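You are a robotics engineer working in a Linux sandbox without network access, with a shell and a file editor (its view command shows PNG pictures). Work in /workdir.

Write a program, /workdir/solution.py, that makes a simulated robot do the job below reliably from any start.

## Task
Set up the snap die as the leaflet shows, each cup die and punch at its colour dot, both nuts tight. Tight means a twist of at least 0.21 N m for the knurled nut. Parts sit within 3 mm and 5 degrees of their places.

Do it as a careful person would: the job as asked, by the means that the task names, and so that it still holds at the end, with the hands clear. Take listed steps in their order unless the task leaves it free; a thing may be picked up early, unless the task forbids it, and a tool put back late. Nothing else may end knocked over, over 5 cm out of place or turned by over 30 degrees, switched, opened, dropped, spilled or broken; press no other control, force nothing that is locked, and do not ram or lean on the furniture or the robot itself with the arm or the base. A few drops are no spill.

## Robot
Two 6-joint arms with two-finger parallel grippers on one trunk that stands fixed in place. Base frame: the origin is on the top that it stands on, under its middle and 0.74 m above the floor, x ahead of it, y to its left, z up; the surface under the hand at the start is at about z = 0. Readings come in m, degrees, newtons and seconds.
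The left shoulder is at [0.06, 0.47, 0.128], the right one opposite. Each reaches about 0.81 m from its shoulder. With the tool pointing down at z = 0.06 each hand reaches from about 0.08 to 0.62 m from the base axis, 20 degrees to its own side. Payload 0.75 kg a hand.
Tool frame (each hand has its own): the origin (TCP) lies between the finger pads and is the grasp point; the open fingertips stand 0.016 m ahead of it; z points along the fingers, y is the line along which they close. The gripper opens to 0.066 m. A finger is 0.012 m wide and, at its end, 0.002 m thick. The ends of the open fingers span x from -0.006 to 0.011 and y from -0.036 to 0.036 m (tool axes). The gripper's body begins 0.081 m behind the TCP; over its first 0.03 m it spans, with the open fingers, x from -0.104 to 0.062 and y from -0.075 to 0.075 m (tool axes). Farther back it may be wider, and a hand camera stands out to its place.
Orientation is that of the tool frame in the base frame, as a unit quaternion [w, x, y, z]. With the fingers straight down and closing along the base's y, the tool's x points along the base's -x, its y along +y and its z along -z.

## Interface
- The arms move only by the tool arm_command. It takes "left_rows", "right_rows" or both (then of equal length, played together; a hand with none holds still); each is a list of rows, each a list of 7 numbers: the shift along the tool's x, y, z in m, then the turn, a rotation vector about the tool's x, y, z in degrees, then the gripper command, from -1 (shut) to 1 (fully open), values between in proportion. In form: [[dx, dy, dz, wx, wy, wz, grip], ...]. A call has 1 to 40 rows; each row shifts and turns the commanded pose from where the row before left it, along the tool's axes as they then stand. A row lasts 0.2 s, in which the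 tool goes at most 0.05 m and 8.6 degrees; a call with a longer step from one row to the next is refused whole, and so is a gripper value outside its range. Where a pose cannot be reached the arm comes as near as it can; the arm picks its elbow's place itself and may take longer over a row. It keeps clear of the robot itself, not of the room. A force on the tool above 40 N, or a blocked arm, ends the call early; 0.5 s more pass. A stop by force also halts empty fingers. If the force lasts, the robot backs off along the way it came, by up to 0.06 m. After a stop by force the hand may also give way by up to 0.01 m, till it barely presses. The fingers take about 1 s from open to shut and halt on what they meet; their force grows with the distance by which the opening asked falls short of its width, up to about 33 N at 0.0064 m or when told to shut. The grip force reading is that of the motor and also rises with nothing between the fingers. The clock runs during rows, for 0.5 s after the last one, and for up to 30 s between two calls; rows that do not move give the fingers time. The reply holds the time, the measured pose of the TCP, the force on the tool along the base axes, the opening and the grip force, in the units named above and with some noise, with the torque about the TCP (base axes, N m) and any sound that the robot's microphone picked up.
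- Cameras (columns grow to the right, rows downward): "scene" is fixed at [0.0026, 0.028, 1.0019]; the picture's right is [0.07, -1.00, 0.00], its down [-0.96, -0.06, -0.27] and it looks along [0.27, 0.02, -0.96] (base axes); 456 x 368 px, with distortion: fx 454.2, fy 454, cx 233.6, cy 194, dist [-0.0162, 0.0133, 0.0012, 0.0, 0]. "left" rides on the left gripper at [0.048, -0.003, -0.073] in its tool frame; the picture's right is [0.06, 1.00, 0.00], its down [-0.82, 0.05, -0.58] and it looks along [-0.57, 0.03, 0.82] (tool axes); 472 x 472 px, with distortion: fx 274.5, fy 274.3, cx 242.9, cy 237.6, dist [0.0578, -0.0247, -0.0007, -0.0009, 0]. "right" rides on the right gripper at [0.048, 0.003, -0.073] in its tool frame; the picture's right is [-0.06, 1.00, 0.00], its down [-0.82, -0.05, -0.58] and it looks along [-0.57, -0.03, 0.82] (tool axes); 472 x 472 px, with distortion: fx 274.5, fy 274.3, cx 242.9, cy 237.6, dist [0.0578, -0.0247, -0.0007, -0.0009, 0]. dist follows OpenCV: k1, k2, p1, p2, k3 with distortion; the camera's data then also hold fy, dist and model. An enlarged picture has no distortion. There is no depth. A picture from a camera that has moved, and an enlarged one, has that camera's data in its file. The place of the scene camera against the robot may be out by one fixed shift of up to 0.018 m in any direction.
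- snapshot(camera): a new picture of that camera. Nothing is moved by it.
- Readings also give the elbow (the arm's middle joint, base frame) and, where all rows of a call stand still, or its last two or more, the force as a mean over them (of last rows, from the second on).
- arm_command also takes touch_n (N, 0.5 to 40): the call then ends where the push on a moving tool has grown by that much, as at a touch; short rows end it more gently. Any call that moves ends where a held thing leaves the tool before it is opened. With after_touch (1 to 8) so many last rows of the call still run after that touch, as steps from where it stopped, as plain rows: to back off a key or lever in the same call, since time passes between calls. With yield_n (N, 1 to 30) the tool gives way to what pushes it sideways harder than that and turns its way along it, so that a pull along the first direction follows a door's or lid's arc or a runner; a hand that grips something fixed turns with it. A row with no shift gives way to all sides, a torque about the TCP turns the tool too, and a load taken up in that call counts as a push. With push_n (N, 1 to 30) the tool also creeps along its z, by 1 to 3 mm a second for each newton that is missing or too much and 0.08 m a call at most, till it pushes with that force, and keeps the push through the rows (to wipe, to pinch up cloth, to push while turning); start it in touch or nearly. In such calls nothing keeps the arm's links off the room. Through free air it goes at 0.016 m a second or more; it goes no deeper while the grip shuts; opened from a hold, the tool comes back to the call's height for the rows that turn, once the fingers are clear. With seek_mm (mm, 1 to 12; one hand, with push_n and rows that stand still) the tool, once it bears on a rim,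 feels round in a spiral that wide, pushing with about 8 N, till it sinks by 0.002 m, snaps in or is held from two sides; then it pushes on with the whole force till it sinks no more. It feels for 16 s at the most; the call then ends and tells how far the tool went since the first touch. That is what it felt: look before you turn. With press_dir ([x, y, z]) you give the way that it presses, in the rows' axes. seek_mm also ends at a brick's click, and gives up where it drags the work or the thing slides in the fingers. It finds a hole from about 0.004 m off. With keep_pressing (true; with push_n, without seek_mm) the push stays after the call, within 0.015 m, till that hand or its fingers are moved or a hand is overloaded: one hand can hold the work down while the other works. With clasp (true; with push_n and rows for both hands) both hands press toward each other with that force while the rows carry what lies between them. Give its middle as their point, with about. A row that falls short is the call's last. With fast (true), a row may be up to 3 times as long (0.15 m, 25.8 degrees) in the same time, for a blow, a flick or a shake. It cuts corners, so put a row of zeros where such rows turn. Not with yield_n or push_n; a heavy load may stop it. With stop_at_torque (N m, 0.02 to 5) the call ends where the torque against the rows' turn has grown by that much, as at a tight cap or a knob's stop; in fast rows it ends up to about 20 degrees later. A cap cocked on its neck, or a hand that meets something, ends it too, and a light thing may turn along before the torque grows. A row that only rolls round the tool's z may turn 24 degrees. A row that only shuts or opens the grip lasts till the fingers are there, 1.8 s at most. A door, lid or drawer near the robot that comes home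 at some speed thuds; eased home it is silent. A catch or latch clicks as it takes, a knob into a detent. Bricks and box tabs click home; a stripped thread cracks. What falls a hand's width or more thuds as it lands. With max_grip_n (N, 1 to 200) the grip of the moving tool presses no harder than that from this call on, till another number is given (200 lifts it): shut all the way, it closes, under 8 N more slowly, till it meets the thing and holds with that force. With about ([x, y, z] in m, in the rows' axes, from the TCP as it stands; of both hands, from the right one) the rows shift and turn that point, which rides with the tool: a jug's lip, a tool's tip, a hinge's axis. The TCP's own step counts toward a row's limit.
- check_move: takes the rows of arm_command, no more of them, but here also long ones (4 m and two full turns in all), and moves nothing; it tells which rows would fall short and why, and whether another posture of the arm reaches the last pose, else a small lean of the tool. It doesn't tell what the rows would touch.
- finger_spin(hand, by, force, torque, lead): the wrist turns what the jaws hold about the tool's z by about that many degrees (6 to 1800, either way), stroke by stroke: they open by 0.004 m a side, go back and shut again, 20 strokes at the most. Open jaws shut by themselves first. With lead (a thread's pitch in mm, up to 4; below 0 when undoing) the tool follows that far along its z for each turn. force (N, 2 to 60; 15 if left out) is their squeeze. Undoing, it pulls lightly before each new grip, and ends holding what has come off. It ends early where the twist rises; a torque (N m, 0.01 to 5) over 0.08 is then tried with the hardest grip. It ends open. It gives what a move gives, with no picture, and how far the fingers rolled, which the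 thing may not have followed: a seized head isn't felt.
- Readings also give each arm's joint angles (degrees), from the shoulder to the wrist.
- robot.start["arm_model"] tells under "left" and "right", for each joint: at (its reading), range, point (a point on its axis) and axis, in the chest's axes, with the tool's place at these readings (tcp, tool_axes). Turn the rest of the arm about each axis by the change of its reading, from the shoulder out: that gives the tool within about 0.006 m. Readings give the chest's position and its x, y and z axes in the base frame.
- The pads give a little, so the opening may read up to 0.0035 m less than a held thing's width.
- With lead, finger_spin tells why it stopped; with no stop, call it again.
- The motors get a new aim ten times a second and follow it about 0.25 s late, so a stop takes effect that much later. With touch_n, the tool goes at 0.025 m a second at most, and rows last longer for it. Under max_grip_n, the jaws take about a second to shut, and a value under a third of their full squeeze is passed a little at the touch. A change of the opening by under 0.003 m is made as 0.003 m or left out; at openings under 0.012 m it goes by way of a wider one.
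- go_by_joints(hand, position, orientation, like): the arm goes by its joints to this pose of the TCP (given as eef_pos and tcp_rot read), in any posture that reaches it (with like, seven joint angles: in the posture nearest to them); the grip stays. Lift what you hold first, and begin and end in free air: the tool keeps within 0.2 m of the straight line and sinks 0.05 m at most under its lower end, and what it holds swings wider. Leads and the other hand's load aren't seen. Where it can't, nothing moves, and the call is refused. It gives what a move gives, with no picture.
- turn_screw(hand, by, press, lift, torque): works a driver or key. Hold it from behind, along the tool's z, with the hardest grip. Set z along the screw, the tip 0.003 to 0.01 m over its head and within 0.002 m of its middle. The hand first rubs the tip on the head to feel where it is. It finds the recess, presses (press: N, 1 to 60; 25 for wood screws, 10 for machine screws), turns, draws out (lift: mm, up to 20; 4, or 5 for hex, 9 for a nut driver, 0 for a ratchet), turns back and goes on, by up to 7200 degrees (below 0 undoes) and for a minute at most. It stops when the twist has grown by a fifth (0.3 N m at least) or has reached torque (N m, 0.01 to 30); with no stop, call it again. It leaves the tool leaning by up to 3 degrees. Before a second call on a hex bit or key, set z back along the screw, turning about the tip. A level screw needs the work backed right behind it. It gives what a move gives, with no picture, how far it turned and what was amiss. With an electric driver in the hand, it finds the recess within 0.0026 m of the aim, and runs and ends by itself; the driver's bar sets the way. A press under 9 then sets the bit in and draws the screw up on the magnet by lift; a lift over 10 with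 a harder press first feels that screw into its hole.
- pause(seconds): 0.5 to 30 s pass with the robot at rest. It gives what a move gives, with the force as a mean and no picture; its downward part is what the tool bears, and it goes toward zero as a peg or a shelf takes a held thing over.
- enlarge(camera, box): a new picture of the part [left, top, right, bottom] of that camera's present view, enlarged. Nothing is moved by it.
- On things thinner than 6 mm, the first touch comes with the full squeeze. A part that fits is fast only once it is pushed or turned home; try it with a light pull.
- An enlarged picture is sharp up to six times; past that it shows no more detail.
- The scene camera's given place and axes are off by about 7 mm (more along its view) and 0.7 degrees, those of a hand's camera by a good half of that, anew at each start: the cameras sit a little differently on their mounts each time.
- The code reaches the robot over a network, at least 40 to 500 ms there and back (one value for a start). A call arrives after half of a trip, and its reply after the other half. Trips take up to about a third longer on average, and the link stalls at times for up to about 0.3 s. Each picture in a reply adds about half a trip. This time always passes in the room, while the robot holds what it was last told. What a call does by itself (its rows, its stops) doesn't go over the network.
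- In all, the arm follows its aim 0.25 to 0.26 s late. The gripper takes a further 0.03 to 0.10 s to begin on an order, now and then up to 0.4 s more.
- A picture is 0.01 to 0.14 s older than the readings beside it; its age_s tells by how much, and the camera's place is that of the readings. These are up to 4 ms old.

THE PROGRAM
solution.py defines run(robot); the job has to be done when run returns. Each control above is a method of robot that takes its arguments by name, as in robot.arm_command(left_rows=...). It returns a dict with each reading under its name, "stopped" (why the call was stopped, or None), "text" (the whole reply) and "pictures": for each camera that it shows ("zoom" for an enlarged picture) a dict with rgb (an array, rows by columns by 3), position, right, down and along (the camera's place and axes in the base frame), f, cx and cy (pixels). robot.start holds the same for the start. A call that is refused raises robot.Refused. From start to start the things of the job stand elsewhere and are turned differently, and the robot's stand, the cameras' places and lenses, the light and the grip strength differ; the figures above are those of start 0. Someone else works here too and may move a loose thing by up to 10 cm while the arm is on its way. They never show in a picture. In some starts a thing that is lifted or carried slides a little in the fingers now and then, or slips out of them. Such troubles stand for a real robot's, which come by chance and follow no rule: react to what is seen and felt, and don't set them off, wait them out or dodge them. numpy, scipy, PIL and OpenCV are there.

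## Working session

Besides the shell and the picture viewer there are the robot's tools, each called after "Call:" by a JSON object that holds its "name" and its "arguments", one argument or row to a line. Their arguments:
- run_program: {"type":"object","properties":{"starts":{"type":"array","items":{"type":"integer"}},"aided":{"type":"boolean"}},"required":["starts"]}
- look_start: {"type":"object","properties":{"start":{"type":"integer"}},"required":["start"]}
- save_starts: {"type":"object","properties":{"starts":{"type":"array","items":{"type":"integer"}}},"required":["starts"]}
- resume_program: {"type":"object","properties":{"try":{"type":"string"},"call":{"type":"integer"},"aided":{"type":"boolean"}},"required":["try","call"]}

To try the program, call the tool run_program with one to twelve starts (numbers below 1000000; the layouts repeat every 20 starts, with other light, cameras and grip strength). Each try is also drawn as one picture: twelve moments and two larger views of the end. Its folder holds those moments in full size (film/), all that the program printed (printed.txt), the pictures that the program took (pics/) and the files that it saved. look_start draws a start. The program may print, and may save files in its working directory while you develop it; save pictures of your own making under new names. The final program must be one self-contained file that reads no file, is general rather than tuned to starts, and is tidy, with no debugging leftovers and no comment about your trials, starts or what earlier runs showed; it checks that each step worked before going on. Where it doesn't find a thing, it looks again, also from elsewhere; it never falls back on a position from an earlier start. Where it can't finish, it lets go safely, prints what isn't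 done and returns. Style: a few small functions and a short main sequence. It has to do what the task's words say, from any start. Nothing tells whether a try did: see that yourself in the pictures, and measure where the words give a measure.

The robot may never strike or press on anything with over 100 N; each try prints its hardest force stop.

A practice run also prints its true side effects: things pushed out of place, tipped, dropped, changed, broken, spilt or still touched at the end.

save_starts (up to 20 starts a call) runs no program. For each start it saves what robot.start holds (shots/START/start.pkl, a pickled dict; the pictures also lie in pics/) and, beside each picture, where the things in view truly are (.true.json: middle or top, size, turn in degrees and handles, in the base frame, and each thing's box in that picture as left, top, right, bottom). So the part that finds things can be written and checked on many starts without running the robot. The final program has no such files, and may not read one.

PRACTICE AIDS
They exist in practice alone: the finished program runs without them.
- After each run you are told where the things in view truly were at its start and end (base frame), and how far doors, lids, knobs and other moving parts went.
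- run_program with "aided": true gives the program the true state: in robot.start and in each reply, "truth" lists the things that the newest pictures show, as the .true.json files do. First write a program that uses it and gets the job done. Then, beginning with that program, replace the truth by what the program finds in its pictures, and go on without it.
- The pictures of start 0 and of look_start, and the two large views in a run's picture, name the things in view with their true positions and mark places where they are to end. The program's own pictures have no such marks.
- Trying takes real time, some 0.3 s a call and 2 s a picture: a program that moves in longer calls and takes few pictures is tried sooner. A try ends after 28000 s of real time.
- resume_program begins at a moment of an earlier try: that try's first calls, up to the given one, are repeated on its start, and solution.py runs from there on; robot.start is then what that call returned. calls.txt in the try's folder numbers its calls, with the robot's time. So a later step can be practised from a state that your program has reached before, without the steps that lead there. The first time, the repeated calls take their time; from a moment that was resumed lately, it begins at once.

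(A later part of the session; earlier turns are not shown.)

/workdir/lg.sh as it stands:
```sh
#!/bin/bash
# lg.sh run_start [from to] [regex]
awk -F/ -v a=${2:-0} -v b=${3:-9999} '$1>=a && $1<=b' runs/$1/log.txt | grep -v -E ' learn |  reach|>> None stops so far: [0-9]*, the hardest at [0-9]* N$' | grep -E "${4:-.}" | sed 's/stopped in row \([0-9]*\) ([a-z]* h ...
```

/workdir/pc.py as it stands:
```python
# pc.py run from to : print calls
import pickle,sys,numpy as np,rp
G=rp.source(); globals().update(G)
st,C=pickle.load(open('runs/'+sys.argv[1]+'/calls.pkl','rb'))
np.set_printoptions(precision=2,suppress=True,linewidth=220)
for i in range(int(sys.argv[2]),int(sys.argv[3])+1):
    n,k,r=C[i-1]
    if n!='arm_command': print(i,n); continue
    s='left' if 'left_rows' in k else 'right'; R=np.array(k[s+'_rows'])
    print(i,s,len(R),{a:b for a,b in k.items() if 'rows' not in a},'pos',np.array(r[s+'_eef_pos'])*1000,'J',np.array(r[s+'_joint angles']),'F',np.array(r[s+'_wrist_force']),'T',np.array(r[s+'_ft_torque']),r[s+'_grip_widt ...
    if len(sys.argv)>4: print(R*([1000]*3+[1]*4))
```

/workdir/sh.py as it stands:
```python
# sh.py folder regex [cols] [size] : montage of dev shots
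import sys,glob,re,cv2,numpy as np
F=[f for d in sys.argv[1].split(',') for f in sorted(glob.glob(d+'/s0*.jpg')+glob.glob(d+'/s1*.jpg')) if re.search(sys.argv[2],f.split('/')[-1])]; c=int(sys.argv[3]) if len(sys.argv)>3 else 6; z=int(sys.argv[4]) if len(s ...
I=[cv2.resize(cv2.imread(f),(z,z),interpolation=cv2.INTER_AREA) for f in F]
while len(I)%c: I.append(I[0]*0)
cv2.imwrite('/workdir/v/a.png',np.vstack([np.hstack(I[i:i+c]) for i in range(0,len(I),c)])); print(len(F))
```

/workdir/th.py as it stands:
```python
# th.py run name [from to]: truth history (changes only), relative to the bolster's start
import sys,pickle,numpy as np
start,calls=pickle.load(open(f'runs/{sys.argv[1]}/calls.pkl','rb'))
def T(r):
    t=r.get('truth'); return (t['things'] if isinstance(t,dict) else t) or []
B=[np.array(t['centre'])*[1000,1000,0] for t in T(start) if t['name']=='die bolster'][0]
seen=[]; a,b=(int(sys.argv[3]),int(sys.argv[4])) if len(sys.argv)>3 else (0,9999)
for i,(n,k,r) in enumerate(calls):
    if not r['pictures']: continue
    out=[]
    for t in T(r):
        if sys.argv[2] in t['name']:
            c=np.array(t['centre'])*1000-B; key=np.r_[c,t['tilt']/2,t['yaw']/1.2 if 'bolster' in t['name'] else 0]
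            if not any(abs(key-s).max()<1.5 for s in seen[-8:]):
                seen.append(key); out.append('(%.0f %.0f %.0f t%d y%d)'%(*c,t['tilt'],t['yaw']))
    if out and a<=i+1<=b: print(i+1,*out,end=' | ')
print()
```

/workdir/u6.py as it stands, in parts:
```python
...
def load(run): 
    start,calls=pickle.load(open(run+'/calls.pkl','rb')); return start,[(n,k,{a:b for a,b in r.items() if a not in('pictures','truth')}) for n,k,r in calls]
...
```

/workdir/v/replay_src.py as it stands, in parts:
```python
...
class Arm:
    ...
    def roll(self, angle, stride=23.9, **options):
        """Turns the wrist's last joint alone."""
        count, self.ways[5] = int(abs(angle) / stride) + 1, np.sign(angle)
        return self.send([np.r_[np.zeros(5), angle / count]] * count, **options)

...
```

```bash
cd /workdir; cat > solution.py <<'E'
import numpy as np
from scipy.spatial.transform import Rotation as R
def show(robot,tag):
    r=robot.snapshot(camera='scene'); T=r['truth']; T=T['things'] if isinstance(T,dict) else T
    print(tag,*['%s%s t%d'%(t['name'][0],[round(v*1000) for v in t['centre']],t['tilt']) for t in T if t['name'] in('cup die','edge guide','die bolster')])
def run(robot):
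    A=R.from_quat(np.roll(robot.start['left_tcp_rot'],-1)).as_matrix()
    def mv(*ds,**k):
        r=robot.arm_command(left_rows=[[*map(float,A.T@np.array(d)/1000),0,0,0,-1] for d in ds],**k)
        show(robot,str((r['left_eef_pos'],r['left_wrist_force'])))
    show(robot,'start')
    mv((0,0,10),(35,0,0))
    mv(*[(0,0,-5)]*14,touch_n=4)
    mv((0,0,20),(0,0,20),(0,0,20),(-35,10,0))
    mv(*[(0,0,-3)]*14,touch_n=4)
    mv((0,0,15))
    mv(*[(0,0,-3)]*14,touch_n=4)
E
```

```text
(no output)
```

Call:
{"name": "resume_program", "arguments": {
  "try": "017_start0",
  "call": 124,
  "aided": true
}}

```text
start 0: the program ran to its end; ended at 389 s after 13 calls; force stops 0; side effects: die guide is still touched; picture: runs/020_start0/film.png
truly, at the start (base frame, m): cup die middle [0.196, 0.284, 0.022], turned 152.0 degrees; snap punch middle [0.438, -0.299, 0.034], turned -167.0 degrees; cup die middle [0.192, 0.234, 0.022], turned -62.0 degrees; snap punch middle [0.464, -0.149, 0.034], turned 179.0 degrees; cup die middle [0.219, 0.358, 0.022], turned 162.0 degrees; snap punch middle [0.33, -0.186, 0.034], turned 68.0 degrees; die spring middle [0.273, 0.184, 0.032], turned 10.0 degrees; die spring middle [0.359, 0.191, 0.032], turned -164.0 degrees; edge guide middle [0.165, -0.066, 0.013], turned -61.0 degrees; punch plate middle [0.417, 0.151, 0.023], turned 82.0 degrees; knurled nut middle [0.285, -0.125, 0.016], turned -90.0 degrees; knurled nut middle [0.251, -0.219, 0.016], turned -54.0 degrees; die bolster middle [0.315, 0.055, 0.057], turned -90.0 degrees; snap die kit board middle [0.345, 0.055, 0.025], turned -90.0 degrees; snap die leaflet middle [0.612, 0.055, 0.133], turned -90.0 degrees
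truly, at the end (base frame, m): cup die middle [0.038, 0.274, 0.01], turned -172.0 degrees; snap punch middle [0.438, -0.299, 0.034], turned -167.0 degrees; cup die middle [0.305, -0.003, 0.044], turned 110.0 degrees; snap punch middle [0.464, -0.149, 0.034], turned 179.0 degrees; cup die middle [0.259, 0.063, 0.039], turned 169.0 degrees; snap punch middle [0.33, -0.186, 0.034], turned 68.0 degrees; die spring middle [0.255, 0.26, 0.027], turned 66.0 degrees; die spring middle [0.359, 0.191, 0.032], turned -164.0 degrees; edge guide middle [0.342, 0.066, 0.048], turned -90.0 degrees; punch plate middle [0.417, 0.151, 0.023], turned 83.0 degrees; knurled nut middle [0.285, -0.125, 0.016], turned -90.0 degrees; knurled nut middle [0.25, -0.219, 0.016], turned -55.0 degrees; snap die kit board middle [0.345, 0.055, 0.025], turned -90.0 degrees; die bolster middle [0.27, 0.094, 0.057], turned -89.0 degrees; orange t-shirt middle [0.351, -0.468, 0.038], its own corners (two of the hem, then the upper outer ends) [[0.359, -0.548, 0.006], [0.347, -0.477, 0.005], [0.449, -0.419, 0.005], [0.275, -0.523, 0.005]], the middle of its top edge [0.375, -0.381, 0.012], 20% lying open; snap die leaflet middle [0.612, 0.055, 0.133], turned -90.0 degrees
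start c[305, 88, 33] t0 c[306, 54, 34] t6 c[306, 20, 33] t0 e[341, 55, 56] t0 d[313, 54, 57] t0
([0.3764, 0.0518, 0.0729], [-3.9, 6.3, -2.6]) c[305, 88, 33] t0 c[306, 54, 34] t6 c[306, 20, 33] t0 e[376, 58, 60] t0 d[313, 54, 57] t0
([0.3763, 0.0497, 0.0461], [-3.7, 4.3, -2.2]) c[305, 88, 33] t0 c[306, 54, 34] t6 c[306, 20, 33] t0 e[376, 56, 33] t1 d[313, 54, 57] t0
([0.3466, 0.0598, 0.0925], [5.1, -6.6, -0.8]) c[305, 88, 33] t0 c[306, 54, 34] t6 c[306, 20, 33] t0 e[344, 68, 80] t3 d[313, 54, 57] t0
([0.3431, 0.0594, 0.0664], [1.2, -2.3, 0.0]) c[305, 88, 33] t0 c[306, 54, 34] t6 c[306, 20, 33] t0 e[342, 66, 53] t1 d[313, 54, 57] t0
([0.3405, 0.0629, 0.0673], [-2.1, 3.0, -3.3]) c[305, 88, 33] t0 c[306, 54, 34] t6 c[306, 20, 33] t0 e[339, 70, 55] t2 d[313, 54, 57] t0
([0.3428, 0.06, 0.0604], [-2.5, 4.1, -2.2]) c[73, 270, 11] t86 c[305, -3, 44] t180 c[259, 63, 39] t26 e[342, 67, 48] t1 d[270, 94, 57] t0
```

```bash
cd /workdir; ./lg.sh 017_start11 42 140 | grep -v -E 'find .* 0\.[0-9]+ E|die 0' | tail -42; python th.py 017_start11 'cup die'
```

```text
78/224 lineup [-0.1 -0.4 -10.5 -0.6 -0.5 0.1] E(-0.3 0.3 1.2) t1:1
81/230 inhand 0.80 26.35 [-0.1 0 -0.5 -0.1 0.4 0]
81/230 lineup [0.8 -1.2 3.2 -0.1 0.1 0.1] E(0.2 -0.7 3.4) t0:0
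86/240 inhand 0.86 29.68 [-0.1 0 -0.5 0.1 0.5 0]
86/240 lineup [-1.1 0.4 -1.8 0.4 0 -0.1] E(-0.3 -0.5 1.0) t0:0
88/243 inhand 0.85 29.29 [-0.1 0 -0.5 0 0.5 0]
88/243 lineup [-0.5 -0.1 0.6 0.2 0.2 0] E(0.1 0.2 1.1) t0:0
89/245 lower False [-7.9 34.2 25.0] [-0.3 -1.1 1.2]
93/251 seated 0.72 0.88 [0 0.1 0.5 -0.1 -0.3 0] E(-0.6 -0.3 0.2) t0:0
93/251 == yellow cup die [-36.6 142.8 24.0]
96/260 inspect 0.09 0.03 E(55.5 30.4 2.5) t0:90
98/265 inspect 0.10 0.04 E(46.5 36.0 2.5) t0:90
98/265 TROUBLE it is not where it was
98/265 == yellow cup die [-82.5 127.7 21.4]
100/278 inspect 0.84 0.78 E(0.4 2.2 -0.3) t89:90
100/278 move left True 6.68 [-75.3 131.7 30.1] [0.5 -0.2 -0.9] [-17.5 -0.3 53.8]
103/291 track 0.83 E(0.3 1.3 0.4) t93:90
105/295 grasp [-1.3 0.7 -7.1 0.9 0.6 0.5]
108/299 lifted 16.80 [14.3 0 28.5]
110/305 inhand 0.76 24.54 [-0.4 -0.1 -0.4 0.1 4.1 0]
110/305 lineup [-3.2 -1.1 -11.8 -0.5 -4.5 -0.6] E(-3.2 -0.1 -0.8) t5:1
115/316 inhand 0.77 25.02 [-0.5 -0.1 -0.5 0 4.2 0]
115/316 lineup [0 -0.3 -0.5 -0.2 0.1 -0.4] E(-2.2 0.3 -1.1) t0:4
116/318 lower True [-8.0 -0.1 29.6] [-1.1 -0.4 2.8]
117/322 seek [-11.6 1.8 21.1] : [-0.0034, 0.0018, -0.0081] / row2: the held thing left the tool; the commanded pose 
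117/322 TROUBLE it slipped out of the fingers
120/330 == yellow cup die [-83.2 -180.2 19.4]
123/348 inspect 0.69 0.63 E(-78.3 -139.5 -14.3) t86:0
123/348 move right True 10.32 [-73.3 -175.4 30.1] [0.6 0 -0.8] [-16.8 0.1 54.1]
125/359 track 0.46 E(-77.2 -139.4 -14.2) t88:0
127/364 TROUBLE the fingers met something
127/364 == yellow cup die [-80.7 -174.1 18.9]
129/375 inspect 0.69 0.63 E(-78.5 -140.6 -14.3) t87:0
129/375 move right True 10.46 [-73.3 -176.6 29.9] [0.6 0 -0.8] [-16.8 0.1 54.1]
131/386 track 0.45 E(-77.1 -139.4 -14.2) t89:0
133/390 TROUBLE the fingers met something
133/390 == yellow cup die [-82.0 -175.3 19.0]
135/401 inspect 0.68 0.62 E(-78.3 -139.7 -14.2) t86:0
135/401 move right True 10.30 [-73.3 -175.6 30.1] [0.6 0 -0.8] [-16.8 0.1 54.1]
137/412 track 0.47 E(-76.9 -139.2 -14.2) t87:0
139/416 TROUBLE the fingers met something
139/416 == yellow cup die [-80.4 -174.0 19.0]
3 (-147 230 13 t0 y131) (-37 143 22 t0 y-33) (-96 299 22 t0 y65) | 53 (-8 -31 56 t2 y-36) | 57 (-9 -34 51 t1 y-36) | 62 (-9 -34 48 t0 y-36) | 67 (-8 -34 33 t0 y-36) | 78 (-8 34 59 t1 y51) | 81 (-9 35 45 t0 y51) | 86 (-7 34 51 t0 y51) (-37 143 22 t0 y-33) | 88 (-8 34 48 t0 y51) | 93 (-8 34 33 t0 y53) | 96 (-87 124 19 t90 y-70) | 110 (-2 1 61 t1 y-28) (-8 -34 33 t0 y-36) | 115 (-7 0 50 t4 y-28) | 120 (121 41 19 t80 y24) | 
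```

```bash
cd /workdir; ./lg.sh 017_start5 118 260 | grep -v -E 'die 0' | head -75;  python th.py 017_start5 bolster
```

```text
120/324 seated 0.75 0.89 [0.1 -0.2 0.3 0.1 0.1 0] E(0.1 0.2 0.2) t0:0
120/324 == edge guide [-162.8 -90.3 -0.7]
124/339 inspect 0.93 0.77 E(-0.2 -0.5 -0.5) t0:0
124/339 move right True 0.03 [-160.3 -89.5 19.1] [0 0 -1.0] [28.0 3.2 56.2]
126/343 track 0.93 E(-0.8 -0.8 -0.4) t0:0
128/347 grasp [-0.9 0.2 -1.9 0.1 0.1 0.1]
130/350 lifted 13.50 [2.8 0 21.4]
132/355 inhand 0.74 29.74 [-0.1 -0.1 0 -0.2 -0.7 0]
132/355 lineup [0.9 0.5 -8.3 -0.2 -0.7 0] E(-0.7 -0.2 -0.6) t1:1
134/358 inhand 0.75 29.88 [-0.1 -0.1 -0.1 -0.2 -0.7 -0.1]
134/358 lineup [0 0 -2.9 -0.4 0.1 0.3] E(0.2 -0.4 -0.8) t0:0
135/360 lower False [28.7 -0.3 33.7] [1.3 2.7 0.8]
139/365 seated 0.87 0.97 [0.8 0.3 -0.7 0 0.7 -0.2] E(-1.2 -0.4 0) t0:0
139/365 == spring [144.3 348.1 31.5]
143/377 inspect 0.80 0.74 E(-0.9 -0.3 -0.5) t0:0
143/377 move left True 0.09 [145.2 345.8 47.0] [-0.1 0 -1.0] [-7.3 83.5 73.9]
145/381 track 0.65 E(-1.3 0.5 -0.1) t0:0
148/388 grasp [0.1 0.4 -2.3 -0.2 -0.3 -0.1]
151/392 lifted 20.50 [6.5 0 38.0]
153/397 inhand 0.63 20.93 [-0.6 0.4 4.4 0.3 -26.3 0.1]
153/397 lineup [-7.7 9.9 -10.2 20.0 17.0 -0.1] E(1.4 -1.2 -4.4) t26:0
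159/411 inhand 0.61 21.10 [-0.3 0.2 -1.7 0.1 -0.4 -0.1]
159/411 lineup [10.9 -14.8 10.5 -23.2 -18.6 -0.2] E(0.4 0.6 0.6) t30:31
165/424 inhand 0.64 20.95 [-0.4 0.5 4.9 0 -26.2 0.1]
165/424 lineup [-8.3 9.3 4.8 19.5 16.5 0.1] E(1.1 -0.5 -5.3) t26:3
171/438 inhand 0.61 21.00 [0.1 0.1 -2.9 -0.2 -0.7 0.1]
171/438 lineup [11.9 -14.5 7.2 -22.8 -18.1 -0.1] E(0.2 0.4 2.8) t29:32
172/440   >> None left hand out of reach, approached as far as the arm can: row 1 (row 1: joint 5 at its end (1 is at the shoulder); short b
172/440 TROUBLE the arm was stopped on its way
175/444 == spring [-16.0 94.1 112.6]
177/448 inspect 0.06 0.00 E(28.0 -39.5 94.7) t31:90
179/452 inspect 0.06 0.00 E(30.5 -51.8 93.4) t29:90
179/452 find spring 0.81 E(0.7 2.0 -0.3) t3:0
179/452 TROUBLE it is not where it was
179/452 == spring [42.7 236.0 31.7]
181/459 inspect 0.84 0.37 E(-0.2 0.9 -0.6) t0:0
181/459 move left True 0.07 [44.1 236.8 45.9] [0 0 -1.0] [-6.2 88.0 73.4]
183/463 track 0.67 E(-0.6 1.4 -0.4) t0:0
187/472 grasp [-0.3 0.3 -1.0 -0.2 -0.3 0]
189/474 lifted 20.30 [3.0 0 38.0]
191/479 inhand 0.66 24.36 [1.1 0.1 -1.5 0.1 -0.6 0]
191/479 lineup [1.1 -6.0 -16.5 -1.2 1.2 -0.5] E(-0.3 0.6 1.4) t2:1
193/482 inhand 0.66 24.56 [1.2 0.2 -1.6 0.1 -0.7 0]
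193/482 lineup [0 -0.2 1.0 0.1 -0.1 0] E(-0.9 0.4 0.9) t0:1
194/486 lower False [-8.5 84.3 35.1] [-3.0 5.8 3.8]
198/491 seated 0.66 0.78 [-0.1 -0.3 -0.6 0.8 -0.4 0] E(0.4 0.9 1.5) t0:0
198/491 == spring [41.2 234.2 32.9]
202/504 inspect 0.06 0.00 E(95.2 106.7 12.5) t0:90
204/508 inspect 0.06 0.00 E(94.3 112.6 12.5) t0:90
204/508 find spring 0.70 E(-4.5 -1.3 -1.5) t91:90
204/508 TROUBLE it is not where it was
204/508 == spring [-63.5 133.7 17.5]
206/524 inspect 0.77 0.71 E(-0.6 0.5 0.2) t89:90
206/524 move left True 5.79 [-64.0 140.3 30.4] [0.5 -0.2 -0.8] [-14.7 -80.7 69.5]
208/536 track 0.74 E(-1.1 0.4 0.1) t90:90
213/548 grasp [-5.0 1.2 -3.7 0.7 1.4 -1.1]
216/552 lifted 20.80 [-24.4 0 0.6]
219/562 inhand 0.61 16.04 [-1.0 -0.2 0.4 0 0.1 0]
219/562 lineup [-7.3 -4.8 -39.3 1.5 1.5 -2.1] E(1.3 -1.4 1.1) t178:2
223/573 TROUBLE it slipped out of the fingers
231/597 find spring 0.77 E(0.7 -1.9 -1.8) t92:90
231/597 == spring [47.7 -121.9 17.2]
233/614 inspect 0.77 0.71 E(-0.4 -0.3 0.9) t94:90
233/614 move right True 10.87 [44.6 -124.0 31.7] [0.3 0 -0.9] [-15.3 -79.2 67.6]
236/629 track 0.73 E(-1.0 -0.7 0.7) t90:90
238/633 grasp [0 -1.0 -0.8 0.1 -0.2 0.1]
240/636 lifted 19.50 [-21.7 0 4.5]
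241/638   >> row5: the held thing left the tool row5: the held thing left the tool
241/638 TROUBLE it slipped out of the fingers
247/656 find spring 0.83 E(-0.3 -1.1 -1.9) t91:90
247/656 == spring [48.7 -103.1 17.1]
249/670 inspect 0.86 0.80 E(-0.5 -1.3 0.6) t88:90
249/670 TROUBLE there is no way to take it and bring it to its place
249/670 == spring [48.5 -103.3 19.6]
251/691 inspect 0.85 0.79 E(-0.6 -1.2 0.5) t89:90
3 (0 0 57 t0 y-90) | 227 (-7 2 57 t0 y-95) | 
```

```bash
cd /workdir; python sh.py runs/017_start5,runs/017_start0 's0(153|159|191|219|141|146|178|183)_inhand' 4 400; ./lg.sh 017_start11 40 43 find
```

```text
8
42/114 find nut 0.94 E(1.5 -0.5 -1.3) t2:0
42/114 find yellow punch 0.88 E(-0.6 -1.1 -0.8) t2:0
42/114 find edge guide 0.84 E(1.6 -1.0 -5.1) t1:0
42/114 find yellow cup die 0.82 E(0.1 -0.2 -2.5) t3:0
42/114 find spring 0.81 E(1.7 0.9 -0.8) t1:0
42/114 find red punch 0.81 E(20.8 -82.8 -1.3) t3:1
42/114 find spring 0.80 E(0 0.2 -0.2) t2:0
42/114 find green punch 0.77 E(-1.7 1.2 -1.9) t4:1
42/114 find nut 0.77 E(2.9 4.9 0.6) t40:38
42/114 find punch plate 0.73 E(-0.5 -0.8 0.7) t3:3
42/114 find red cup die 0.68 E(-0.2 -0.1 -1.4) t7:0
42/114 find green cup die 0.52 E(0.6 0.6 -0.9) t4:0
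```

View /workdir/v/a.png

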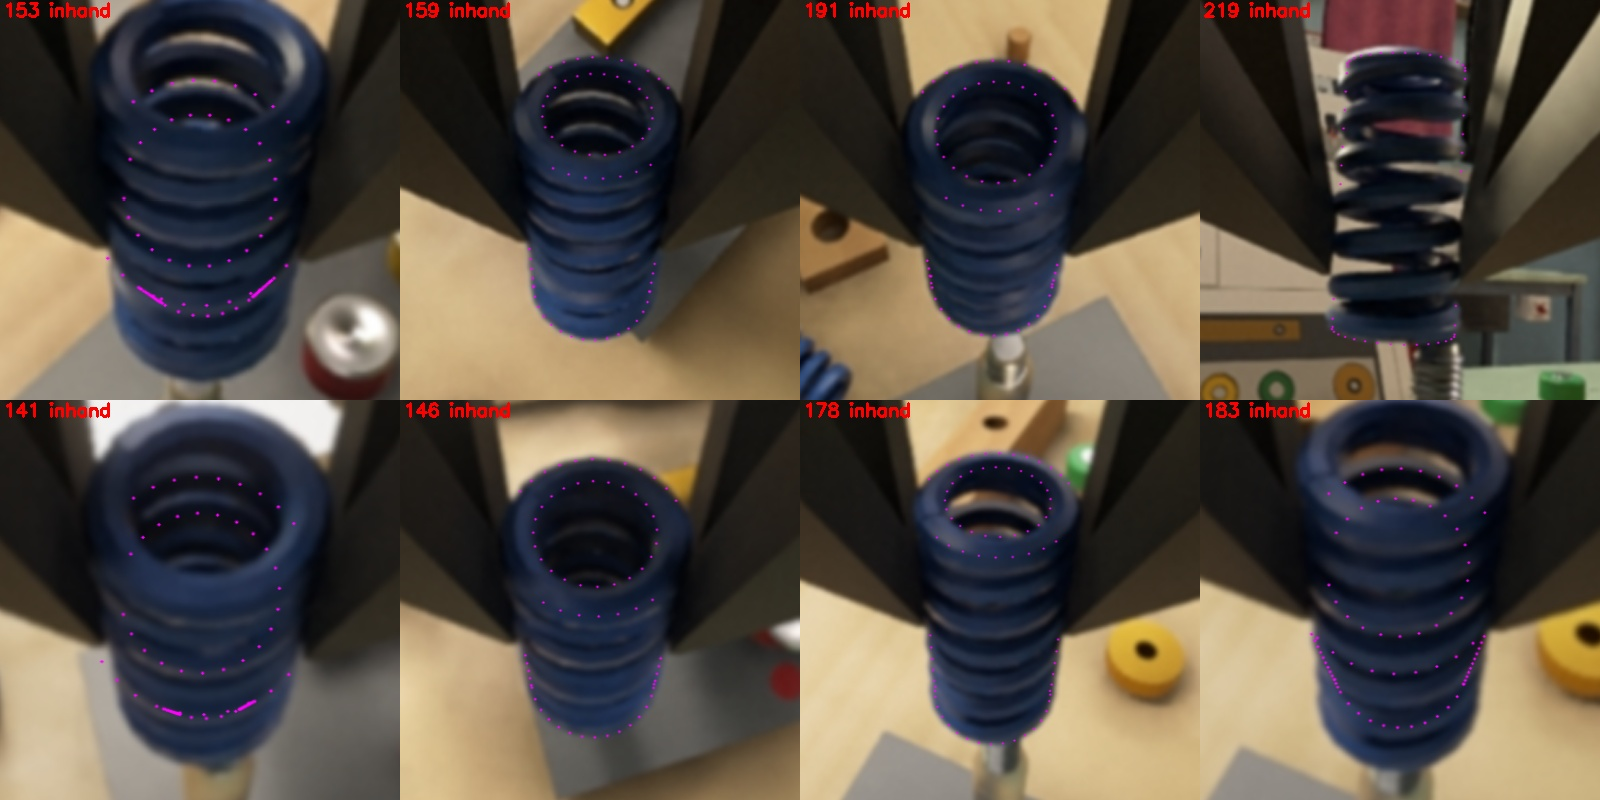

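```bash
cd /workdir; cat t9.py rp.py | head -80; ./lg.sh 017_start2 117 226 | grep -E '==|TROUBLE|seek|lower|seated|find'; ./lg.sh 017_start2 300 520 | grep -E '==|TROUBLE|seek|lower|seated|find|stroke' | head -40
```

```text
# survey detection offline
from u12 import *
DS=pickle.load(open('ds.pkl','rb')); TR=pickle.load(open('truth.pkl','rb'))
def dsview(d):
    tool=(inv(d['fix']) if d['share']>.45 else np.eye(4))@d['tool']; v=View(d['pic'],tool@d['mount']); v.mask_fingers(tool,66); return v
def views_of(s):
    if s not in DS: return [mkview(d) for d in data('012_start%d'%s)[:18]]
    V=[dsview(d) for d in DS[s]]
    for W in(V[:8],V[8:]):
        P=np.array([[x,y,31] for x in(10,15,35) for y in(-60,-20,0,20,60)],float)
        g=np.array([np.median(sample(v.rgb,v.pixels(P)[None])[0][v.shows(P)],0) for v in W[:4]]); g=np.median(g/g.mean(1,keepdims=True),0)
        for v in W: v.white=np.float32(g)
    return V
class FR: pass
def bench_of(s):
    r=FR(); r.start=pickle.load(open(f'shots/{s}/start.pkl','rb')); b=Bench(r); DEV['truth']=TR[s%20]; DEV['replay']='v/r/'
    DEV['B']=[np.array(t['centre'])*[1000,1000,0] for t in TR[s%20] if t['name']=='die bolster'][0]
    for a in b.arms: a.calibration.errors[17]=-DEV['B'][1]
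    return b
if __name__=='__main__':
  import re
  for s in map(int,sys.argv[1:]):
    b=bench_of(s); V=views_of(s); t0=time.time(); L=[]
    def nt(*a,**k):
        e=[float(x) for x in re.findall(r'-?[\d.]+',a[3])]; bad=norm(e[:2])>3 or abs(e[2])>4 or abs(e[3]-e[4])>7
        L.append('%s %d%s'%(a[1][-3:],a[2]*100,' '+a[3] if bad else ''))
    G['note']=nt; b.find(V); print(s,*L,'MISSING',[p.name for p in b.loose if p.pose is None],'%.0fs'%(time.time()-t0),sep='|',flush=True)
# import rp; rp.load(run, ncalls) -> replays and exposes everything in rp.G
import sys,glob,pickle,os,cv2
def source(extra=''):
    G={}
    s=''.join(open(f).read() for f in sorted(glob.glob('/workdir/src/*.py')))+open('/workdir/dev.py').read()+extra
    open('/workdir/v/replay_src.py','w').write(s); exec(compile(s,'/workdir/v/replay_src.py','exec'),G); return G
class End(BaseException): pass
def decode(r): return dict(r,pictures={c:dict(p,rgb=cv2.imdecode(p['rgb'],1)) for c,p in r['pictures'].items()})
def load(run,N,quiet=True):
    G=source(); st,calls=pickle.load(open(run+'/calls.pkl','rb'))
    os.system('rm -rf /workdir/v/r; mkdir -p /workdir/v/r'); G['DEV']['replay']='/workdir/v/r/'
    if quiet: G['note']=lambda *a,**k:None
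    class R:
        Refused=type('Refused',(Exception,),{}); start=st; i=0
        def __getattr__(s,name):
            def call(**k):
                if s.i>=min(N,len(calls)): raise End()
                n,_,r=calls[s.i]
                if n!=name: print('diverged at',s.i,n,name); raise End()
                s.i+=1; return decode(r)
            return call
    try: G['run'](R())
    except End: pass
    G['calls']=calls; G['bench']=G['DEV']['bench']; return G
117/335 seated 0.84 0.94 [0.6 -0.1 -1.0 -0.2 0.5 0.1] E(-0.9 0.1 0.3) t0:0
117/335 == spring [16.6 200.1 31.0]
145/404 lower False [-8.4 86.5 35.8] [0.6 -2.1 2.1]
149/410 seated 0.52 0.74 [0 0.2 2.7 0.1 -0.3 0] E(0.4 -1.3 -0.3) t0:0
151/414 seated 0.60 0.75 [-0.1 0.3 -1.4 -0.8 0.5 0] E(0.2 -1.5 -0.7) t0:0
151/414 == spring [17.5 199.9 31.6]
156/426 TROUBLE it is not where it was
162/445 find spring 0.79 E(0.3 0.6 -0.6) t2:0
162/445 == spring [-7.7 86.6 53.4]
177/486 lower False [-8.2 -84.3 33.3] [0.8 -0.5 2.9]
181/491 seated 0.50 0.74 [-0.3 -0.2 1.4 -0.7 0.4 0] E(-0.1 -0.1 -0.3) t0:0
181/491 == punch plate [160.1 82.5 21.2]
202/555 lower True [-97.4 14.3 14.0] [0 -0.1 -0.8]
204/558 == punch plate [-99.5 14.3 21.7]
222/596 lower False [-8.3 -0.3 80.6] [2.1 -4.5 -0.2]
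226/602 seated 0.80 0.67 [-0.4 -0.2 -3.1 -2.1 -0.4 -0.1] E(0.3 0.7 4.7) t0:3
226/602 == yellow punch [100.8 -187.1 53.2]
300/777 seated 0.67 0.80 [0 0.1 -4.0 -0.5 0 0] E(-0.1 0.9 3.3) t0:3
300/777 == nut [-86.9 -143.9 19.6]
319/832 lower False [-7.6 87.3 98.7] [0.8 2.3 8.4]
332/866 stroke 300.53 None [-0.4 -0.1 4.8] 25.20 [-11.0 -12.0 -1.0] [-1.7 0.3 0.3]
337/878 stroke 299.91 None [-0.7 0.2 2.5] 27.30 [13.0 1.0 -2.0] [1.2 -2.7 2.7]
342/891 stroke 300.40 None [0.6 -0.6 3.4] 26.90 [-7.0 -10.0 6.0] [-1.3 2.6 1.9]
347/903 stroke 300.10 None [-0.7 -0.2 3.3] 27.30 [12.0 2.0 5.0] [1.6 -3.2 0.4]
352/916 stroke 299.69 None [-0.9 0.2 2.2] 27.30 [12.0 2.0 3.0] [1.9 -3.7 3.1]
357/930 stroke 300.43 None [0.2 -0.3 3.8] 27.30 [10.0 -1.0 3.0] [1.0 -0.5 6.0]
362/943 stroke 300.10 None [-0.8 0.1 2.3] 27.30 [18.0 -4.0 3.0] [1.3 -2.7 3.2]
367/955 stroke 151.24 row9: the torque grew by the amount asked [0.7 -1.0 3.3] 27.60 [15.0 10.0 -5.0] [0.9 -0.8 1.1]
375/973 stroke 25.86 row12: the torque grew by the amount asked [-3.9 2.2 2.9] 27.30 [9.0 11.0 1.0] [1.5 -2.2 1.8]
381/994 stroke 100.46 None [-0.9 -3.0 4.4] 26.90 [-3.0 -1.0 23.0] [-2.3 4.3 0.9]
387/1007 stroke 22.08 row3: the torque grew by the amount asked [-1.0 -1.3 1.6] 28.30 [-8.0 -7.0 -4.0] [-2.1 3.2 0.3]
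391/1023 stroke 98.50 None [-1.1 -2.4 1.8] 26.90 [2.0 -2.0 23.0] [-0.2 2.2 -0.3]
397/1035 stroke 25.51 row3: the torque grew by the amount asked [-0.8 -0.4 2.3] 28.30 [8.0 11.0 -7.0] [0.6 -0.6 1.6]
401/1050 stroke 99.05 None [-1.7 -4.3 2.7] 26.90 [18.0 6.0 18.0] [-1.3 4.3 -0.5]
406/1060 stroke 24.76 row3: the torque grew by the amount asked [-1.5 -1.6 2.2] 28.70 [-12.0 -10.0 -6.0] [-2.9 3.3 -1.2]
411/1074 stroke 52.73 row20: the torque grew by the amount asked [2.0 -4.6 2.9] 26.20 [-7.0 3.0 3.0] [-1.6 1.3 5.6]
417/1096 stroke 100.89 None [-2.7 -6.2 3.2] 26.20 [20.0 9.0 5.0] [0 5.3 5.0]
422/1107 stroke 24.00 row3: the torque grew by the amount asked [-1.5 -1.1 1.4] 28.30 [-7.0 -8.0 -7.0] [-1.3 2.7 -0.6]
427/1122 stroke 48.08 row18: the torque grew by the amount asked [2.6 -5.4 3.7] 25.50 [-15.0 1.0 -8.0] [-1.2 1.4 3.4]
432/1139 stroke 100.79 None [-5.3 -10.8 4.7] 22.00 [2.0 6.0 0] [-0.1 11.3 2.7]
434/1142 TROUBLE it did not get tight
434/1142 == nut [-7.7 87.2 108.2]
442/1160 TROUBLE it slipped out of the fingers
448/1180 find nut 0.48 E(18.4 -114.4 -57.8) t37:0
448/1180 == nut [11.3 -31.9 43.2]
453/1201 find nut 0.71 E(-0.1 1.4 1.1) t1:0
453/1201 TROUBLE it is not where it was
453/1201 == nut [-7.1 85.4 102.6]
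462/1228 TROUBLE it slipped out of the fingers
468/1249 find nut 0.40 E(20.9 -114.5 -58.8) t28:0
468/1249 == nut [13.5 -31.6 42.4]
480/1295 TROUBLE the grip missed
480/1295 == nut [32.2 -22.9 45.7]
486/1331 TROUBLE the fingers met something
486/1331 == nut [32.2 -14.6 46.0]
496/1382 TROUBLE the fingers met something
496/1382 == nut [27.2 -10.7 45.7]
```

```bash
cd /workdir; python pc.py 017_start2 367 392 | sed 's/stopped in row/row/; s/the commanded pose is now the measured one//; s/  */ /g' | cut -c1-215; python pc.py 017_start3 336 346 | sed 's/stopped in row/row/; s/the commanded pose is now the measured one//; s/  */ /g' | cut -c1-215
```

```text
367 left 13 {'stop_at_torque': 0.1} pos [307.7 94.6 111. ] J [56.4 21.5 0. 82.9 0.5 77.4 -1.3] F [ 0.9 -0.8 1.1] T [ 0.15 0.1 -0.05] 0.0276 row 9 (left hand): the torque grew by the amount asked; 
368 left 1 {} pos [308. 94. 111.1] J [56.3 21.5 0. 82.9 0.6 77.2 1.6] F [-0.8 0.1 0.9] T [ 0.14 0.05 -0.04] 0.0423 
369 left 3 {} pos [308.6 92.8 111. ] J [56.3 21.5 0. 82.9 0.7 76.8 49.8] F [-0.7 1.7 -1.3] T [-0.1 -0.05 -0.03] 0.0423 
370 left 9 {} pos [314.7 91.6 116.7] J [56. 19.7 0. 84.6 0.2 73.4 52.8] F [ 0.5 -0.8 2.4] T [0.16 0.08 0.01] 0.0423 
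371 left 9 {} pos [313.2 89. 114. ] J [56.3 20.6 0. 83.7 0.3 74.1 52.2] F [ 0.5 -2.4 2.7] T [ 0.15 0.04 -0.01] 0.0423 
372 left 9 {} pos [312.7 89.1 114. ] J [56.1 21. 0. 83.1 0.7 75. 50.9] F [ 0.1 -1.3 2.2] T [0.17 0.1 0. ] 0.0423 
373 left 9 {} pos [311.1 90.2 114. ] J [56.3 21. 0. 83.2 0.6 75.5 51. ] F [ 0.2 -1.2 2.5] T [ 0.08 0.08 -0.01] 0.0423 
374 left 1 {} pos [312.7 93.1 111.9] J [56. 21.2 0. 83.2 0.4 75.9 50.6] F [-3. 5.4 2.4] T [-0.11 -0.09 0.01] 0.028 
375 left 34 {'stop_at_torque': 0.3} pos [312.2 91.3 111.3] J [56. 21.3 0. 83.2 0.8 75.5 24.1] F [ 1.5 -2.2 1.8] T [0.09 0.11 0.01] 0.0273 row 12 (left hand): the torque grew by the amount asked; 
376 left 1 {} pos [312.7 91.3 111.2] J [56. 21.3 0. 83.2 0.6 75.4 24.4] F [ 1.6 -1.9 2.1] T [ 0.13 0.1 -0.03] 0.0423 
377 left 2 {} pos [312.1 91. 111.1] J [56. 21.3 0. 83.2 0.8 75.4 49.7] F [ 0.2 -1.3 -0.1] T [-0.05 -0.08 0. ] 0.0423 
378 left 9 {} pos [309.3 92.7 114.6] J [56.3 20.9 0. 83.1 0.5 76.4 47.8] F [ 0.3 -1.5 2.4] T [ 0.12 0.09 -0.01] 0.0423 
379 left 9 {} pos [308.8 93. 113.9] J [56.3 21.1 0. 83. 0.5 76.7 48.5] F [ 0.8 -0.8 2.2] T [0.16 0.07 0.03] 0.0423 
380 left 1 {} pos [308.6 93.5 111.7] J [56.2 21.3 0. 83.2 0.9 76.6 48.3] F [-0.8 0.2 5.8] T [-0.01 0.03 0.01] 0.028 
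381 left 34 {'stop_at_torque': 0.3} pos [309.5 96.5 109.9] J [ 56. 21.4 0. 83.2 0.6 77.1 -50.4] F [-2.3 4.3 0.9] T [-0.03 -0.01 0.23] 0.0269 
382 left 1 {} pos [309.9 96.5 109.8] J [ 56. 21.4 0. 83.3 0.5 77. -50.4] F [ 2.1 -2.4 2.1] T [0.08 0.11 0.01] 0.043 
383 left 9 {} pos [309.7 95.2 109.5] J [ 56. 21.5 0. 83.2 0.8 76.8 148.2] F [-0.5 0.5 0.2] T [0.1 0.03 0. ] 0.043 
384 left 9 {} pos [308.8 92.3 113.5] J [ 56.4 21.3 0. 82.7 0.5 76.9 147.5] F [-0.2 -1. 1.8] T [ 0.08 0.06 -0.02] 0.043 
385 left 9 {} pos [308.5 93.7 114. ] J [ 56.4 21.1 0. 82.9 0.5 77.1 148.3] F [ 1. -1.7 2.5] T [ 0.13 0.08 -0.02] 0.043 
386 left 1 {} pos [308.9 93.8 113.6] J [ 56.4 21.1 0. 83. 0.4 76.9 148.3] F [-1.5 1. 5.6] T [-0.07 -0.03 -0.01] 0.0283 
387 left 13 {'stop_at_torque': 0.1} pos [309.3 94.5 112.7] J [ 56.3 21.2 0. 83. 0.4 77. 128. ] F [-2.1 3.2 0.3] T [-0.08 -0.07 -0.04] 0.0283 row 3 (left hand): the torque grew by the amount asked; 
388 left 1 {} pos [309.1 93.4 112.8] J [ 56.2 21.2 0. 83. 0.6 76.8 128.3] F [ 1.7 -1.4 1. ] T [ 0.15 0. -0.04] 0.043 
389 left 4 {} pos [309.1 93.4 112.7] J [56.2 21.2 0. 83. 0.7 76.8 50.4] F [-1.3 0.1 -0.3] T [-0.07 -0.04 0.01] 0.043 
390 left 1 {} pos [308.8 93.2 112.9] J [56.3 21.2 0. 83. 0.6 76.8 50.3] F [0.1 0.3 0.5] T [0.03 0.04 0.11] 0.028 
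391 left 34 {'stop_at_torque': 0.3} pos [309.7 96. 112.5] J [ 56.1 21.2 0. 83.1 0.4 77.2 -48.6] F [-0.2 2.2 -0.3] T [ 0.02 -0.02 0.23] 0.0269 
392 left 1 {} pos [309.3 95.6 112.6] J [ 56.1 21.2 0. 83.1 0.5 77.2 -49.9] F [-0.8 1.7 -0.6] T [0.09 0.01 0.01] 0.043 
336 left 1 {} pos [311. 36.2 109.8] J [ 61.9 30.6 0. 68.5 -4.9 80.8 149.2] F [-0.8 1.2 6.1] T [-0.02 -0.01 -0.02] 0.0281 
337 left 13 {'stop_at_torque': 0.1} pos [310.3 36.2 108.7] J [61.9 30.8 0. 68.4 -4.9 81. 48.2] F [ 2. -3.3 1.3] T [ 0.14 0.1 -0.11] 0.0274 row 6 (left hand): the torque grew by the amount asked; 
338 left 1 {} pos [310.2 36.1 108.7] J [61.9 30.8 0. 68.3 -4.7 81. 48.9] F [-0.8 1.4 -0.8] T [-0.04 -0.04 -0.04] 0.0421 
339 left 1 {} pos [310.1 36. 108.8] J [61.9 30.8 0. 68.3 -4.6 81. 49.4] F [-0.4 2.2 -0.3] T [-0.06 -0.07 -0.06] 0.0421 
340 left 1 {} pos [310.5 36.2 108.9] J [61.9 30.8 0. 68.3 -4.8 81. 49.7] F [-0.1 0.6 -0.7] T [-0.07 0.08 -0.04] 0.027 
341 left 34 {'stop_at_torque': 0.3} pos [310.3 36.2 108.8] J [61.8 30.8 0. 68.3 -4.6 81.1 44.9] F [ 0.6 -0.9 0.9] T [ 0.15 -0.05 -0.08] 0.027 row 3 (left hand): the torque grew by the amount asked; 
342 left 1 {} pos [309.9 36.1 108.7] J [61.8 30.8 0. 68.3 -4.5 81. 45.2] F [ 0. -1.2 0.3] T [ 0.05 -0.04 -0.05] 0.0428 
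343 left 1 {} pos [310.7 35.9 108.6] J [61.8 30.8 0. 68.4 -4.7 80.8 49.8] F [ 1.4 -2.4 1. ] T [0.06 0.05 0.04] 0.0428 
344 left 1 {} pos [310.7 36.3 108.4] J [61.8 30.8 0. 68.4 -4.6 80.9 49.9] F [ 1.6 -4.6 1.1] T [ 0.19 0.01 -0.02] 0.027 
345 left 34 {'stop_at_torque': 0.3} pos [310. 36.4 108.4] J [61.8 30.7 0. 68.4 -4.5 81. 44.4] F [ 0.6 -1.5 1.9] T [ 0.11 -0.04 -0.05] 0.027 row 3 (left hand): the torque grew by the amount asked; 
346 left 1 {} pos [309.5 36.2 108.4] J [61.8 30.7 0. 68.4 -4.4 81. 44.6] F [ 0.3 -1.1 0.6] T [ 0.09 0.01 -0.04] 0.0389 
```

```bash
cd /workdir; python - <<'E'
import pickle,numpy as np
for s in (0,2,3,5,6,11):
    st,C=pickle.load(open(f'runs/017_start{s}/calls.pkl','rb'))
    o={'left':[],'right':[]}
    for i,(n,k,r) in enumerate(C):
        if n=='arm_command':
            side='left' if 'left_rows' in k else 'right'; R=k[side+'_rows']
            if len(R)==1 and R[0][6]==-1: o[side].append('%.0f/%.0f'%(r[side+'_grip_width']*1000,r[side+'_gripper_force']))
    print(s,'L',*o['left'][:26]); print('  R',*o['right'][:12])
E
python pc.py 017_start0 470 480 | sed 's/stopped in row/row/; s/the commanded pose is now the measured one//; s/  */ /g' | cut -c1-185;python pc.py 017_start6 343 351 | sed 's/stopped in row/row/; s/the commanded pose is now the measured one//; s/  */ /g' | cut -c1-150
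```

```text
0 L 18/33 18/33 18/33 14/33 21/33 21/33 20/33 19/33 19/33 36/33 27/33 28/33 27/33 28/32 28/34 28/33 28/33 28/32 28/33 28/33 28/33
  R 21/33 20/33 21/33 20/33
2 L 19/20 18/20 18/20 14/20 21/20 37/20 37/20 36/20 28/20 28/20 28/20 28/20 28/20 28/20 28/20 28/20 28/20 28/20
  R 21/20 21/20 21/20 21/20 28/20 0/16 0/16
3 L 19/21 18/21 19/21 14/21 20/21 21/21 36/21 27/21 27/21
  R 21/21 21/22 21/21 28/21 28/21 28/21 28/22 28/20 27/21 27/21 28/21 27/21
5 L 18/31 18/30 18/31 20/32 20/31 21/31
  R 14/31 20/31
6 L 18/34 30/33 18/33 18/33 21/32 28/33 28/33 27/33
  R 13/33 20/33 36/33 21/33 21/33 21/33 28/33 28/33 28/33 27/33 27/33
11 L 19/23 18/23 17/24 0/18
  R
470 left 9 {} pos [305.8 135.6 111.9] J [55.3 14. 0. 94.1 -3.4 72.1 50.4] F [-0.4 -0.2 1.9] T [0.06 0.07 0.01] 0.042 
471 left 1 {} pos [305.3 135.9 109.7] J [55.1 14.3 0. 94.2 -3.1 72.2 50. ] F [-0.8 -0.8 7.5] T [0.15 0.03 0.03] 0.0279 
472 left 34 {'stop_at_torque': 0.3} pos [305.3 136.6 109.1] J [55. 14.3 0. 94.2 -3. 72.3 16. ] F [-0.6 1.8 -0.9] T [-0.06 -0.08 -0.08] 0.0267 row 13 (left hand): the torque grew by the 
473 left 1 {} pos [305.3 136.6 109.1] J [55. 14.3 0. 94.2 -3. 72.3 16.3] F [0.7 1.1 0. ] T [-0.04 -0.07 -0.01] 0.0429 
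474 left 2 {} pos [305.4 136.5 109.1] J [55. 14.3 0. 94.2 -2.9 72.3 49.6] F [ 0.9 -0.9 0.6] T [ 0.01 -0.01 0.03] 0.0429 
475 left 9 {} pos [306.1 136.5 111.3] J [55. 14.2 0. 94. -3.1 72.4 48.6] F [-0.6 -0.2 1.7] T [ 0.06 -0.01 0.03] 0.0429 
476 left 9 {} pos [305.4 134.8 109.7] J [55.3 14.4 0. 94. -3.2 72.2 49.6] F [0.2 1.1 0.9] T [0.02 0.02 0. ] 0.0429 
477 left 9 {} pos [305.3 134.7 112.2] J [55.3 14.1 0. 93.9 -3.3 72.2 49.6] F [-0.8 0.3 0.7] T [-0.06 -0.05 0. ] 0.0429 
478 left 9 {} pos [305.6 134.6 111.5] J [55.3 14.2 0. 93.8 -3.4 72.2 49.6] F [-1.1 0.6 1.1] T [ 0.02 -0.04 -0.02] 0.0429 
479 left 1 {} pos [306.3 135.6 110.7] J [55.1 14.3 0. 94. -3.2 72.2 49.5] F [ 0.8 -0.1 7.3] T [ 0.09 -0.01 0.09] 0.027 
480 left 34 {'stop_at_torque': 0.3} pos [303.6 138.6 109.2] J [55.1 14.2 0. 94.4 -3. 72.7 8.8] F [-1.2 1.5 -1.8] T [-0.14 -0.06 -0.09] 0.027 row 15 (left hand): the torque grew by the a
343 left 1 {} pos [304.6 39.9 111.5] J [59. 29. 0. 70.8 3.5 79.8 49.5] F [0.3 1.5 5.6] T [ 0.24 0.01 -0.03] 0.0277 stops so far: 1, the hardest at 40 
344 left 34 {'stop_at_torque': 0.3} pos [304.9 39.6 111.3] J [59. 29. 0. 70.8 3.4 79.7 38.5] F [ 0.9 -1. 1.8] T [ 0.08 0.08 -0.17] 0.0265 stops so far
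345 left 1 {} pos [305. 39.5 111.2] J [59. 29. 0. 70.8 3.4 79.6 38.9] F [ 1. -1.2 0.1] T [0.11 0.07 0.01] 0.0425 stops so far: 1, the hardest at 40 N
346 left 1 {} pos [305. 39.6 111.2] J [59. 29. 0. 70.8 3.4 79.6 49.6] F [ 0.8 -1.9 -0.1] T [0.08 0. 0.01] 0.0425 stops so far: 1, the hardest at 40 N
347 left 9 {} pos [301.9 40.4 115.5] J [59.3 28.2 0. 71.2 3.3 79.9 50.2] F [ 0. -1.3 1.8] T [ 0.1 0.03 -0.03] 0.0425 stops so far: 1, the hardest at 4
348 left 9 {} pos [302.8 39.3 112.9] J [59.1 28.8 0. 70.7 3.7 80. 49.6] F [-1.4 0.1 1.5] T [ 0.08 -0.03 0.01] 0.0425 stops so far: 1, the hardest at 4
349 left 9 {} pos [303.6 39.5 114.8] J [59.2 28.6 0. 70.8 3.3 79.8 49.7] F [ 1.1 -0.8 2.8] T [ 0.13 -0.04 0.01] 0.0425 stops so far: 1, the hardest at
350 left 1 {} pos [303.7 40.2 112.7] J [59. 28.8 0. 70.8 3.6 80. 49.3] F [-2.2 3. 0.7] T [-0.08 -0.09 -0.07] 0.0273 stops so far: 1, the hardest at 40
351 left 34 {'stop_at_torque': 0.3} pos [303.8 40.1 112.4] J [59. 28.8 0. 70.8 3.5 79.9 36.6] F [ 1.2 -0.2 2.1] T [ 0.12 0.02 -0.08] 0.0269 stops so f
```

```bash
cd /workdir; awk -F/ '$1>=100 && $1<=108' runs/017_start11/log.txt | cut -c1-150; python pc.py 017_start11 101 107 | sed 's/  */ /g' | cut -c1-190; awk -F/ '$1>=272 && $1<=281' runs/017_start0/log.txt | cut -c1-150; python pc.py 017_start0 274 280 | sed 's/  */ /g' | cut -c1-190; grep -h ' grasp ' runs/017*/log.txt | tr -d '[]' | awk '{printf "%s ", $5}'; echo; for s in 0 2 3 5 6 11; do ./lg.sh 017_start$s 0 125 lower | awk '{printf "%s:%s ", $3,$6}'; echo; done
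```

```text
100/278 inspect 0.84 0.78 E(0.4 2.2 -0.3) t89:90
100/278 move left True 6.68 [-75.3 131.7 30.1] [0.5 -0.2 -0.9] [-17.5 -0.3 53.8]
103/291 track 0.83 E(0.3 1.3 0.4) t93:90
103/291   reach [-0.1 -1.2 -10.9 -0.4 0.0 0.1] [0.6 -0.1 0.2 -0.1 0.4 0.5]
104/294   reach [0.2 -0.2 0.2 -0.0 -0.0 0.1] [0.6 -0.1 0.2 -0.1 0.4 0.4]
105/295 grasp [-1.3 0.7 -7.1 0.9 0.6 0.5]
108/299 lifted 16.80 [14.3 -0.0 28.5]
101 left 4 {} pos [209.4 81.9 145.7] J [ 51.9 8.4 0. 103.8 41.3 68. 44.5] F [-1.3 0. -2.9] T [-0.06 -0.09 0.05] 0.0659 
102 left 16 {} pos [236.6 83.2 48.3] J [ 53. 21.2 0. 101.1 31.2 62.3 48.5] F [-0.4 -0.6 2.3] T [ 0.07 0.02 -0.02] 0.0339 
103 snapshot
104 left 9 {} pos [236. 82.4 37.1] J [ 53. 22.3 0. 101.9 32.2 60.6 47.1] F [ 0. -1.6 1.8] T [ 0.07 0.05 -0.06] 0.0339 
105 left 3 {'touch_n': 12} pos [237.3 81.5 30.4] J [ 52.9 22.9 0. 102.5 32.9 59. 45.2] F [-1.6 4.6 9.3] T [-0.64 -0.61 0.21] 0.0339 
106 left 2 {} pos [237.8 80.8 30.2] J [ 52.9 23. 0. 102.5 33.1 58.8 44.8] F [-1.7 5.7 11.3] T [-0.87 -0.74 0.38] 0.0339 
107 left 1 {} pos [237.8 80.7 30.2] J [ 52.9 23. 0. 102.5 33.2 58.8 44.8] F [-2.5 8.7 12.8] T [-0.86 -0.89 0.26] 0.0172 
272/772 inspect 0.83 0.77 E(-0.4 1.4 0.6) t89:90
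272/772 move left True 5.60 [6.1 -50.6 53.0] [0.5 -0.0 -0.9] [-2.9 -80.4 67.4]
275/796 track 0.78 E(1.0 0.4 0.4) t91:90
275/796   reach [10.4 4.9 -12.4 -0.1 0.3 0.4] [-0.4 1.7 -1.6 0.6 1.4 -1.0]
276/799   reach [2.9 2.4 -1.3 0.3 0.1 0.3] [-0.2 1.8 -1.6 0.7 1.5 -1.1]
277/801   reach [-0.6 0.7 -0.6 -0.2 -0.2 0.0] [-0.2 1.7 -1.3 0.6 1.2 -0.9]
278/803 grasp [-0.9 2.5 -7.5 0.8 -0.2 -0.6]
281/806 lifted 19.20 [-26.1 -0.0 6.6]
274 left 28 {} pos [307.5 -3.6 72.8] J [ 55. 27.4 0. 85.6 26.7 50.5 113.8] F [-0.4 -1.5 1.7] T [ 0.13 0.04 -0.06] 0.0339 
275 snapshot
276 left 9 {} pos [314.6 -1. 61.5] J [ 53.9 28.6 0. 86.1 28.2 49.4 111.5] F [ 1.2 -0.4 2. ] T [ 0.1 0.06 -0.01] 0.0339 
277 left 9 {} pos [318.2 0.7 60.9] J [ 53.5 28.9 0. 85.6 27.9 50. 111.8] F [ 0.7 -0.4 2.1] T [ 0.09 0.09 -0.03] 0.0339 
278 left 3 {'touch_n': 12} pos [318.1 -1.2 53.7] J [ 53.5 29.4 0. 86.5 29.3 48. 110.7] F [ 1.7 -1.6 9.2] T [ 0.11 0.22 -0.05] 0.0339 
279 left 2 {} pos [317.4 -1.3 53.5] J [ 53.6 29.5 0. 86.6 29.6 48. 110.2] F [0.9 0. 7.5] T [ 0.03 0.24 -0.02] 0.0339 
280 left 1 {} pos [316.5 -1.8 51.8] J [ 53.6 29.6 0. 86.6 29.6 48. 110. ] F [-0.3 -0.5 6.8] T [-0.05 -0.06 0.09] 0.0192 
-1.0 -0.7 -0.4 -1.1 -1.6 -2.2 -10.7 -7.5 -0.7 -2.8 -1.6 -0.8 -2.3 -4.8 -1.9 -1.6 -0.6 -1.8 -1.7 -2.2 -1.5 -0.5 -1.6 -1.5 -7.1 -1.4 -1.7 -0.6 -1.3 -1.3 -2.4 -0.6 -3.2 -2.0 -1.2 -1.7 -2.2 -1.5 -0.8 -4.5 -3.6 -0.8 -0.7 0.2 -1.7 -1.7 -1.6 -2.8 -1.9 -1.4 -1.3 -1.8 -1.5 -0.3 -2.6 -1.9 -2.1 -1.7 -1.6 -2.7 -1.9 -1.5 -1.1 -1.1 -1.9 -2.3 -1.0 -3.7 -0.8 -2.1 -1.1 -0.8 -0.8 0.1 -2.0 -2.0 -1.9 -1.4 -0.9 -0.8 -1.3 -1.8 -1.3 -2.0 
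True:28.7] False:23.8] True:32.7] False:35.7] 
True:28.7] False:22.4] False:22.9] False:34.1] 
False:22.9] False:22.5] False:22.7] False:34.2] 
False:24.3] False:23.5] False:22.7] 
False:23.1] False:22.8] False:21.9] 
False:24.9] False:25.0] True:29.6] 
```

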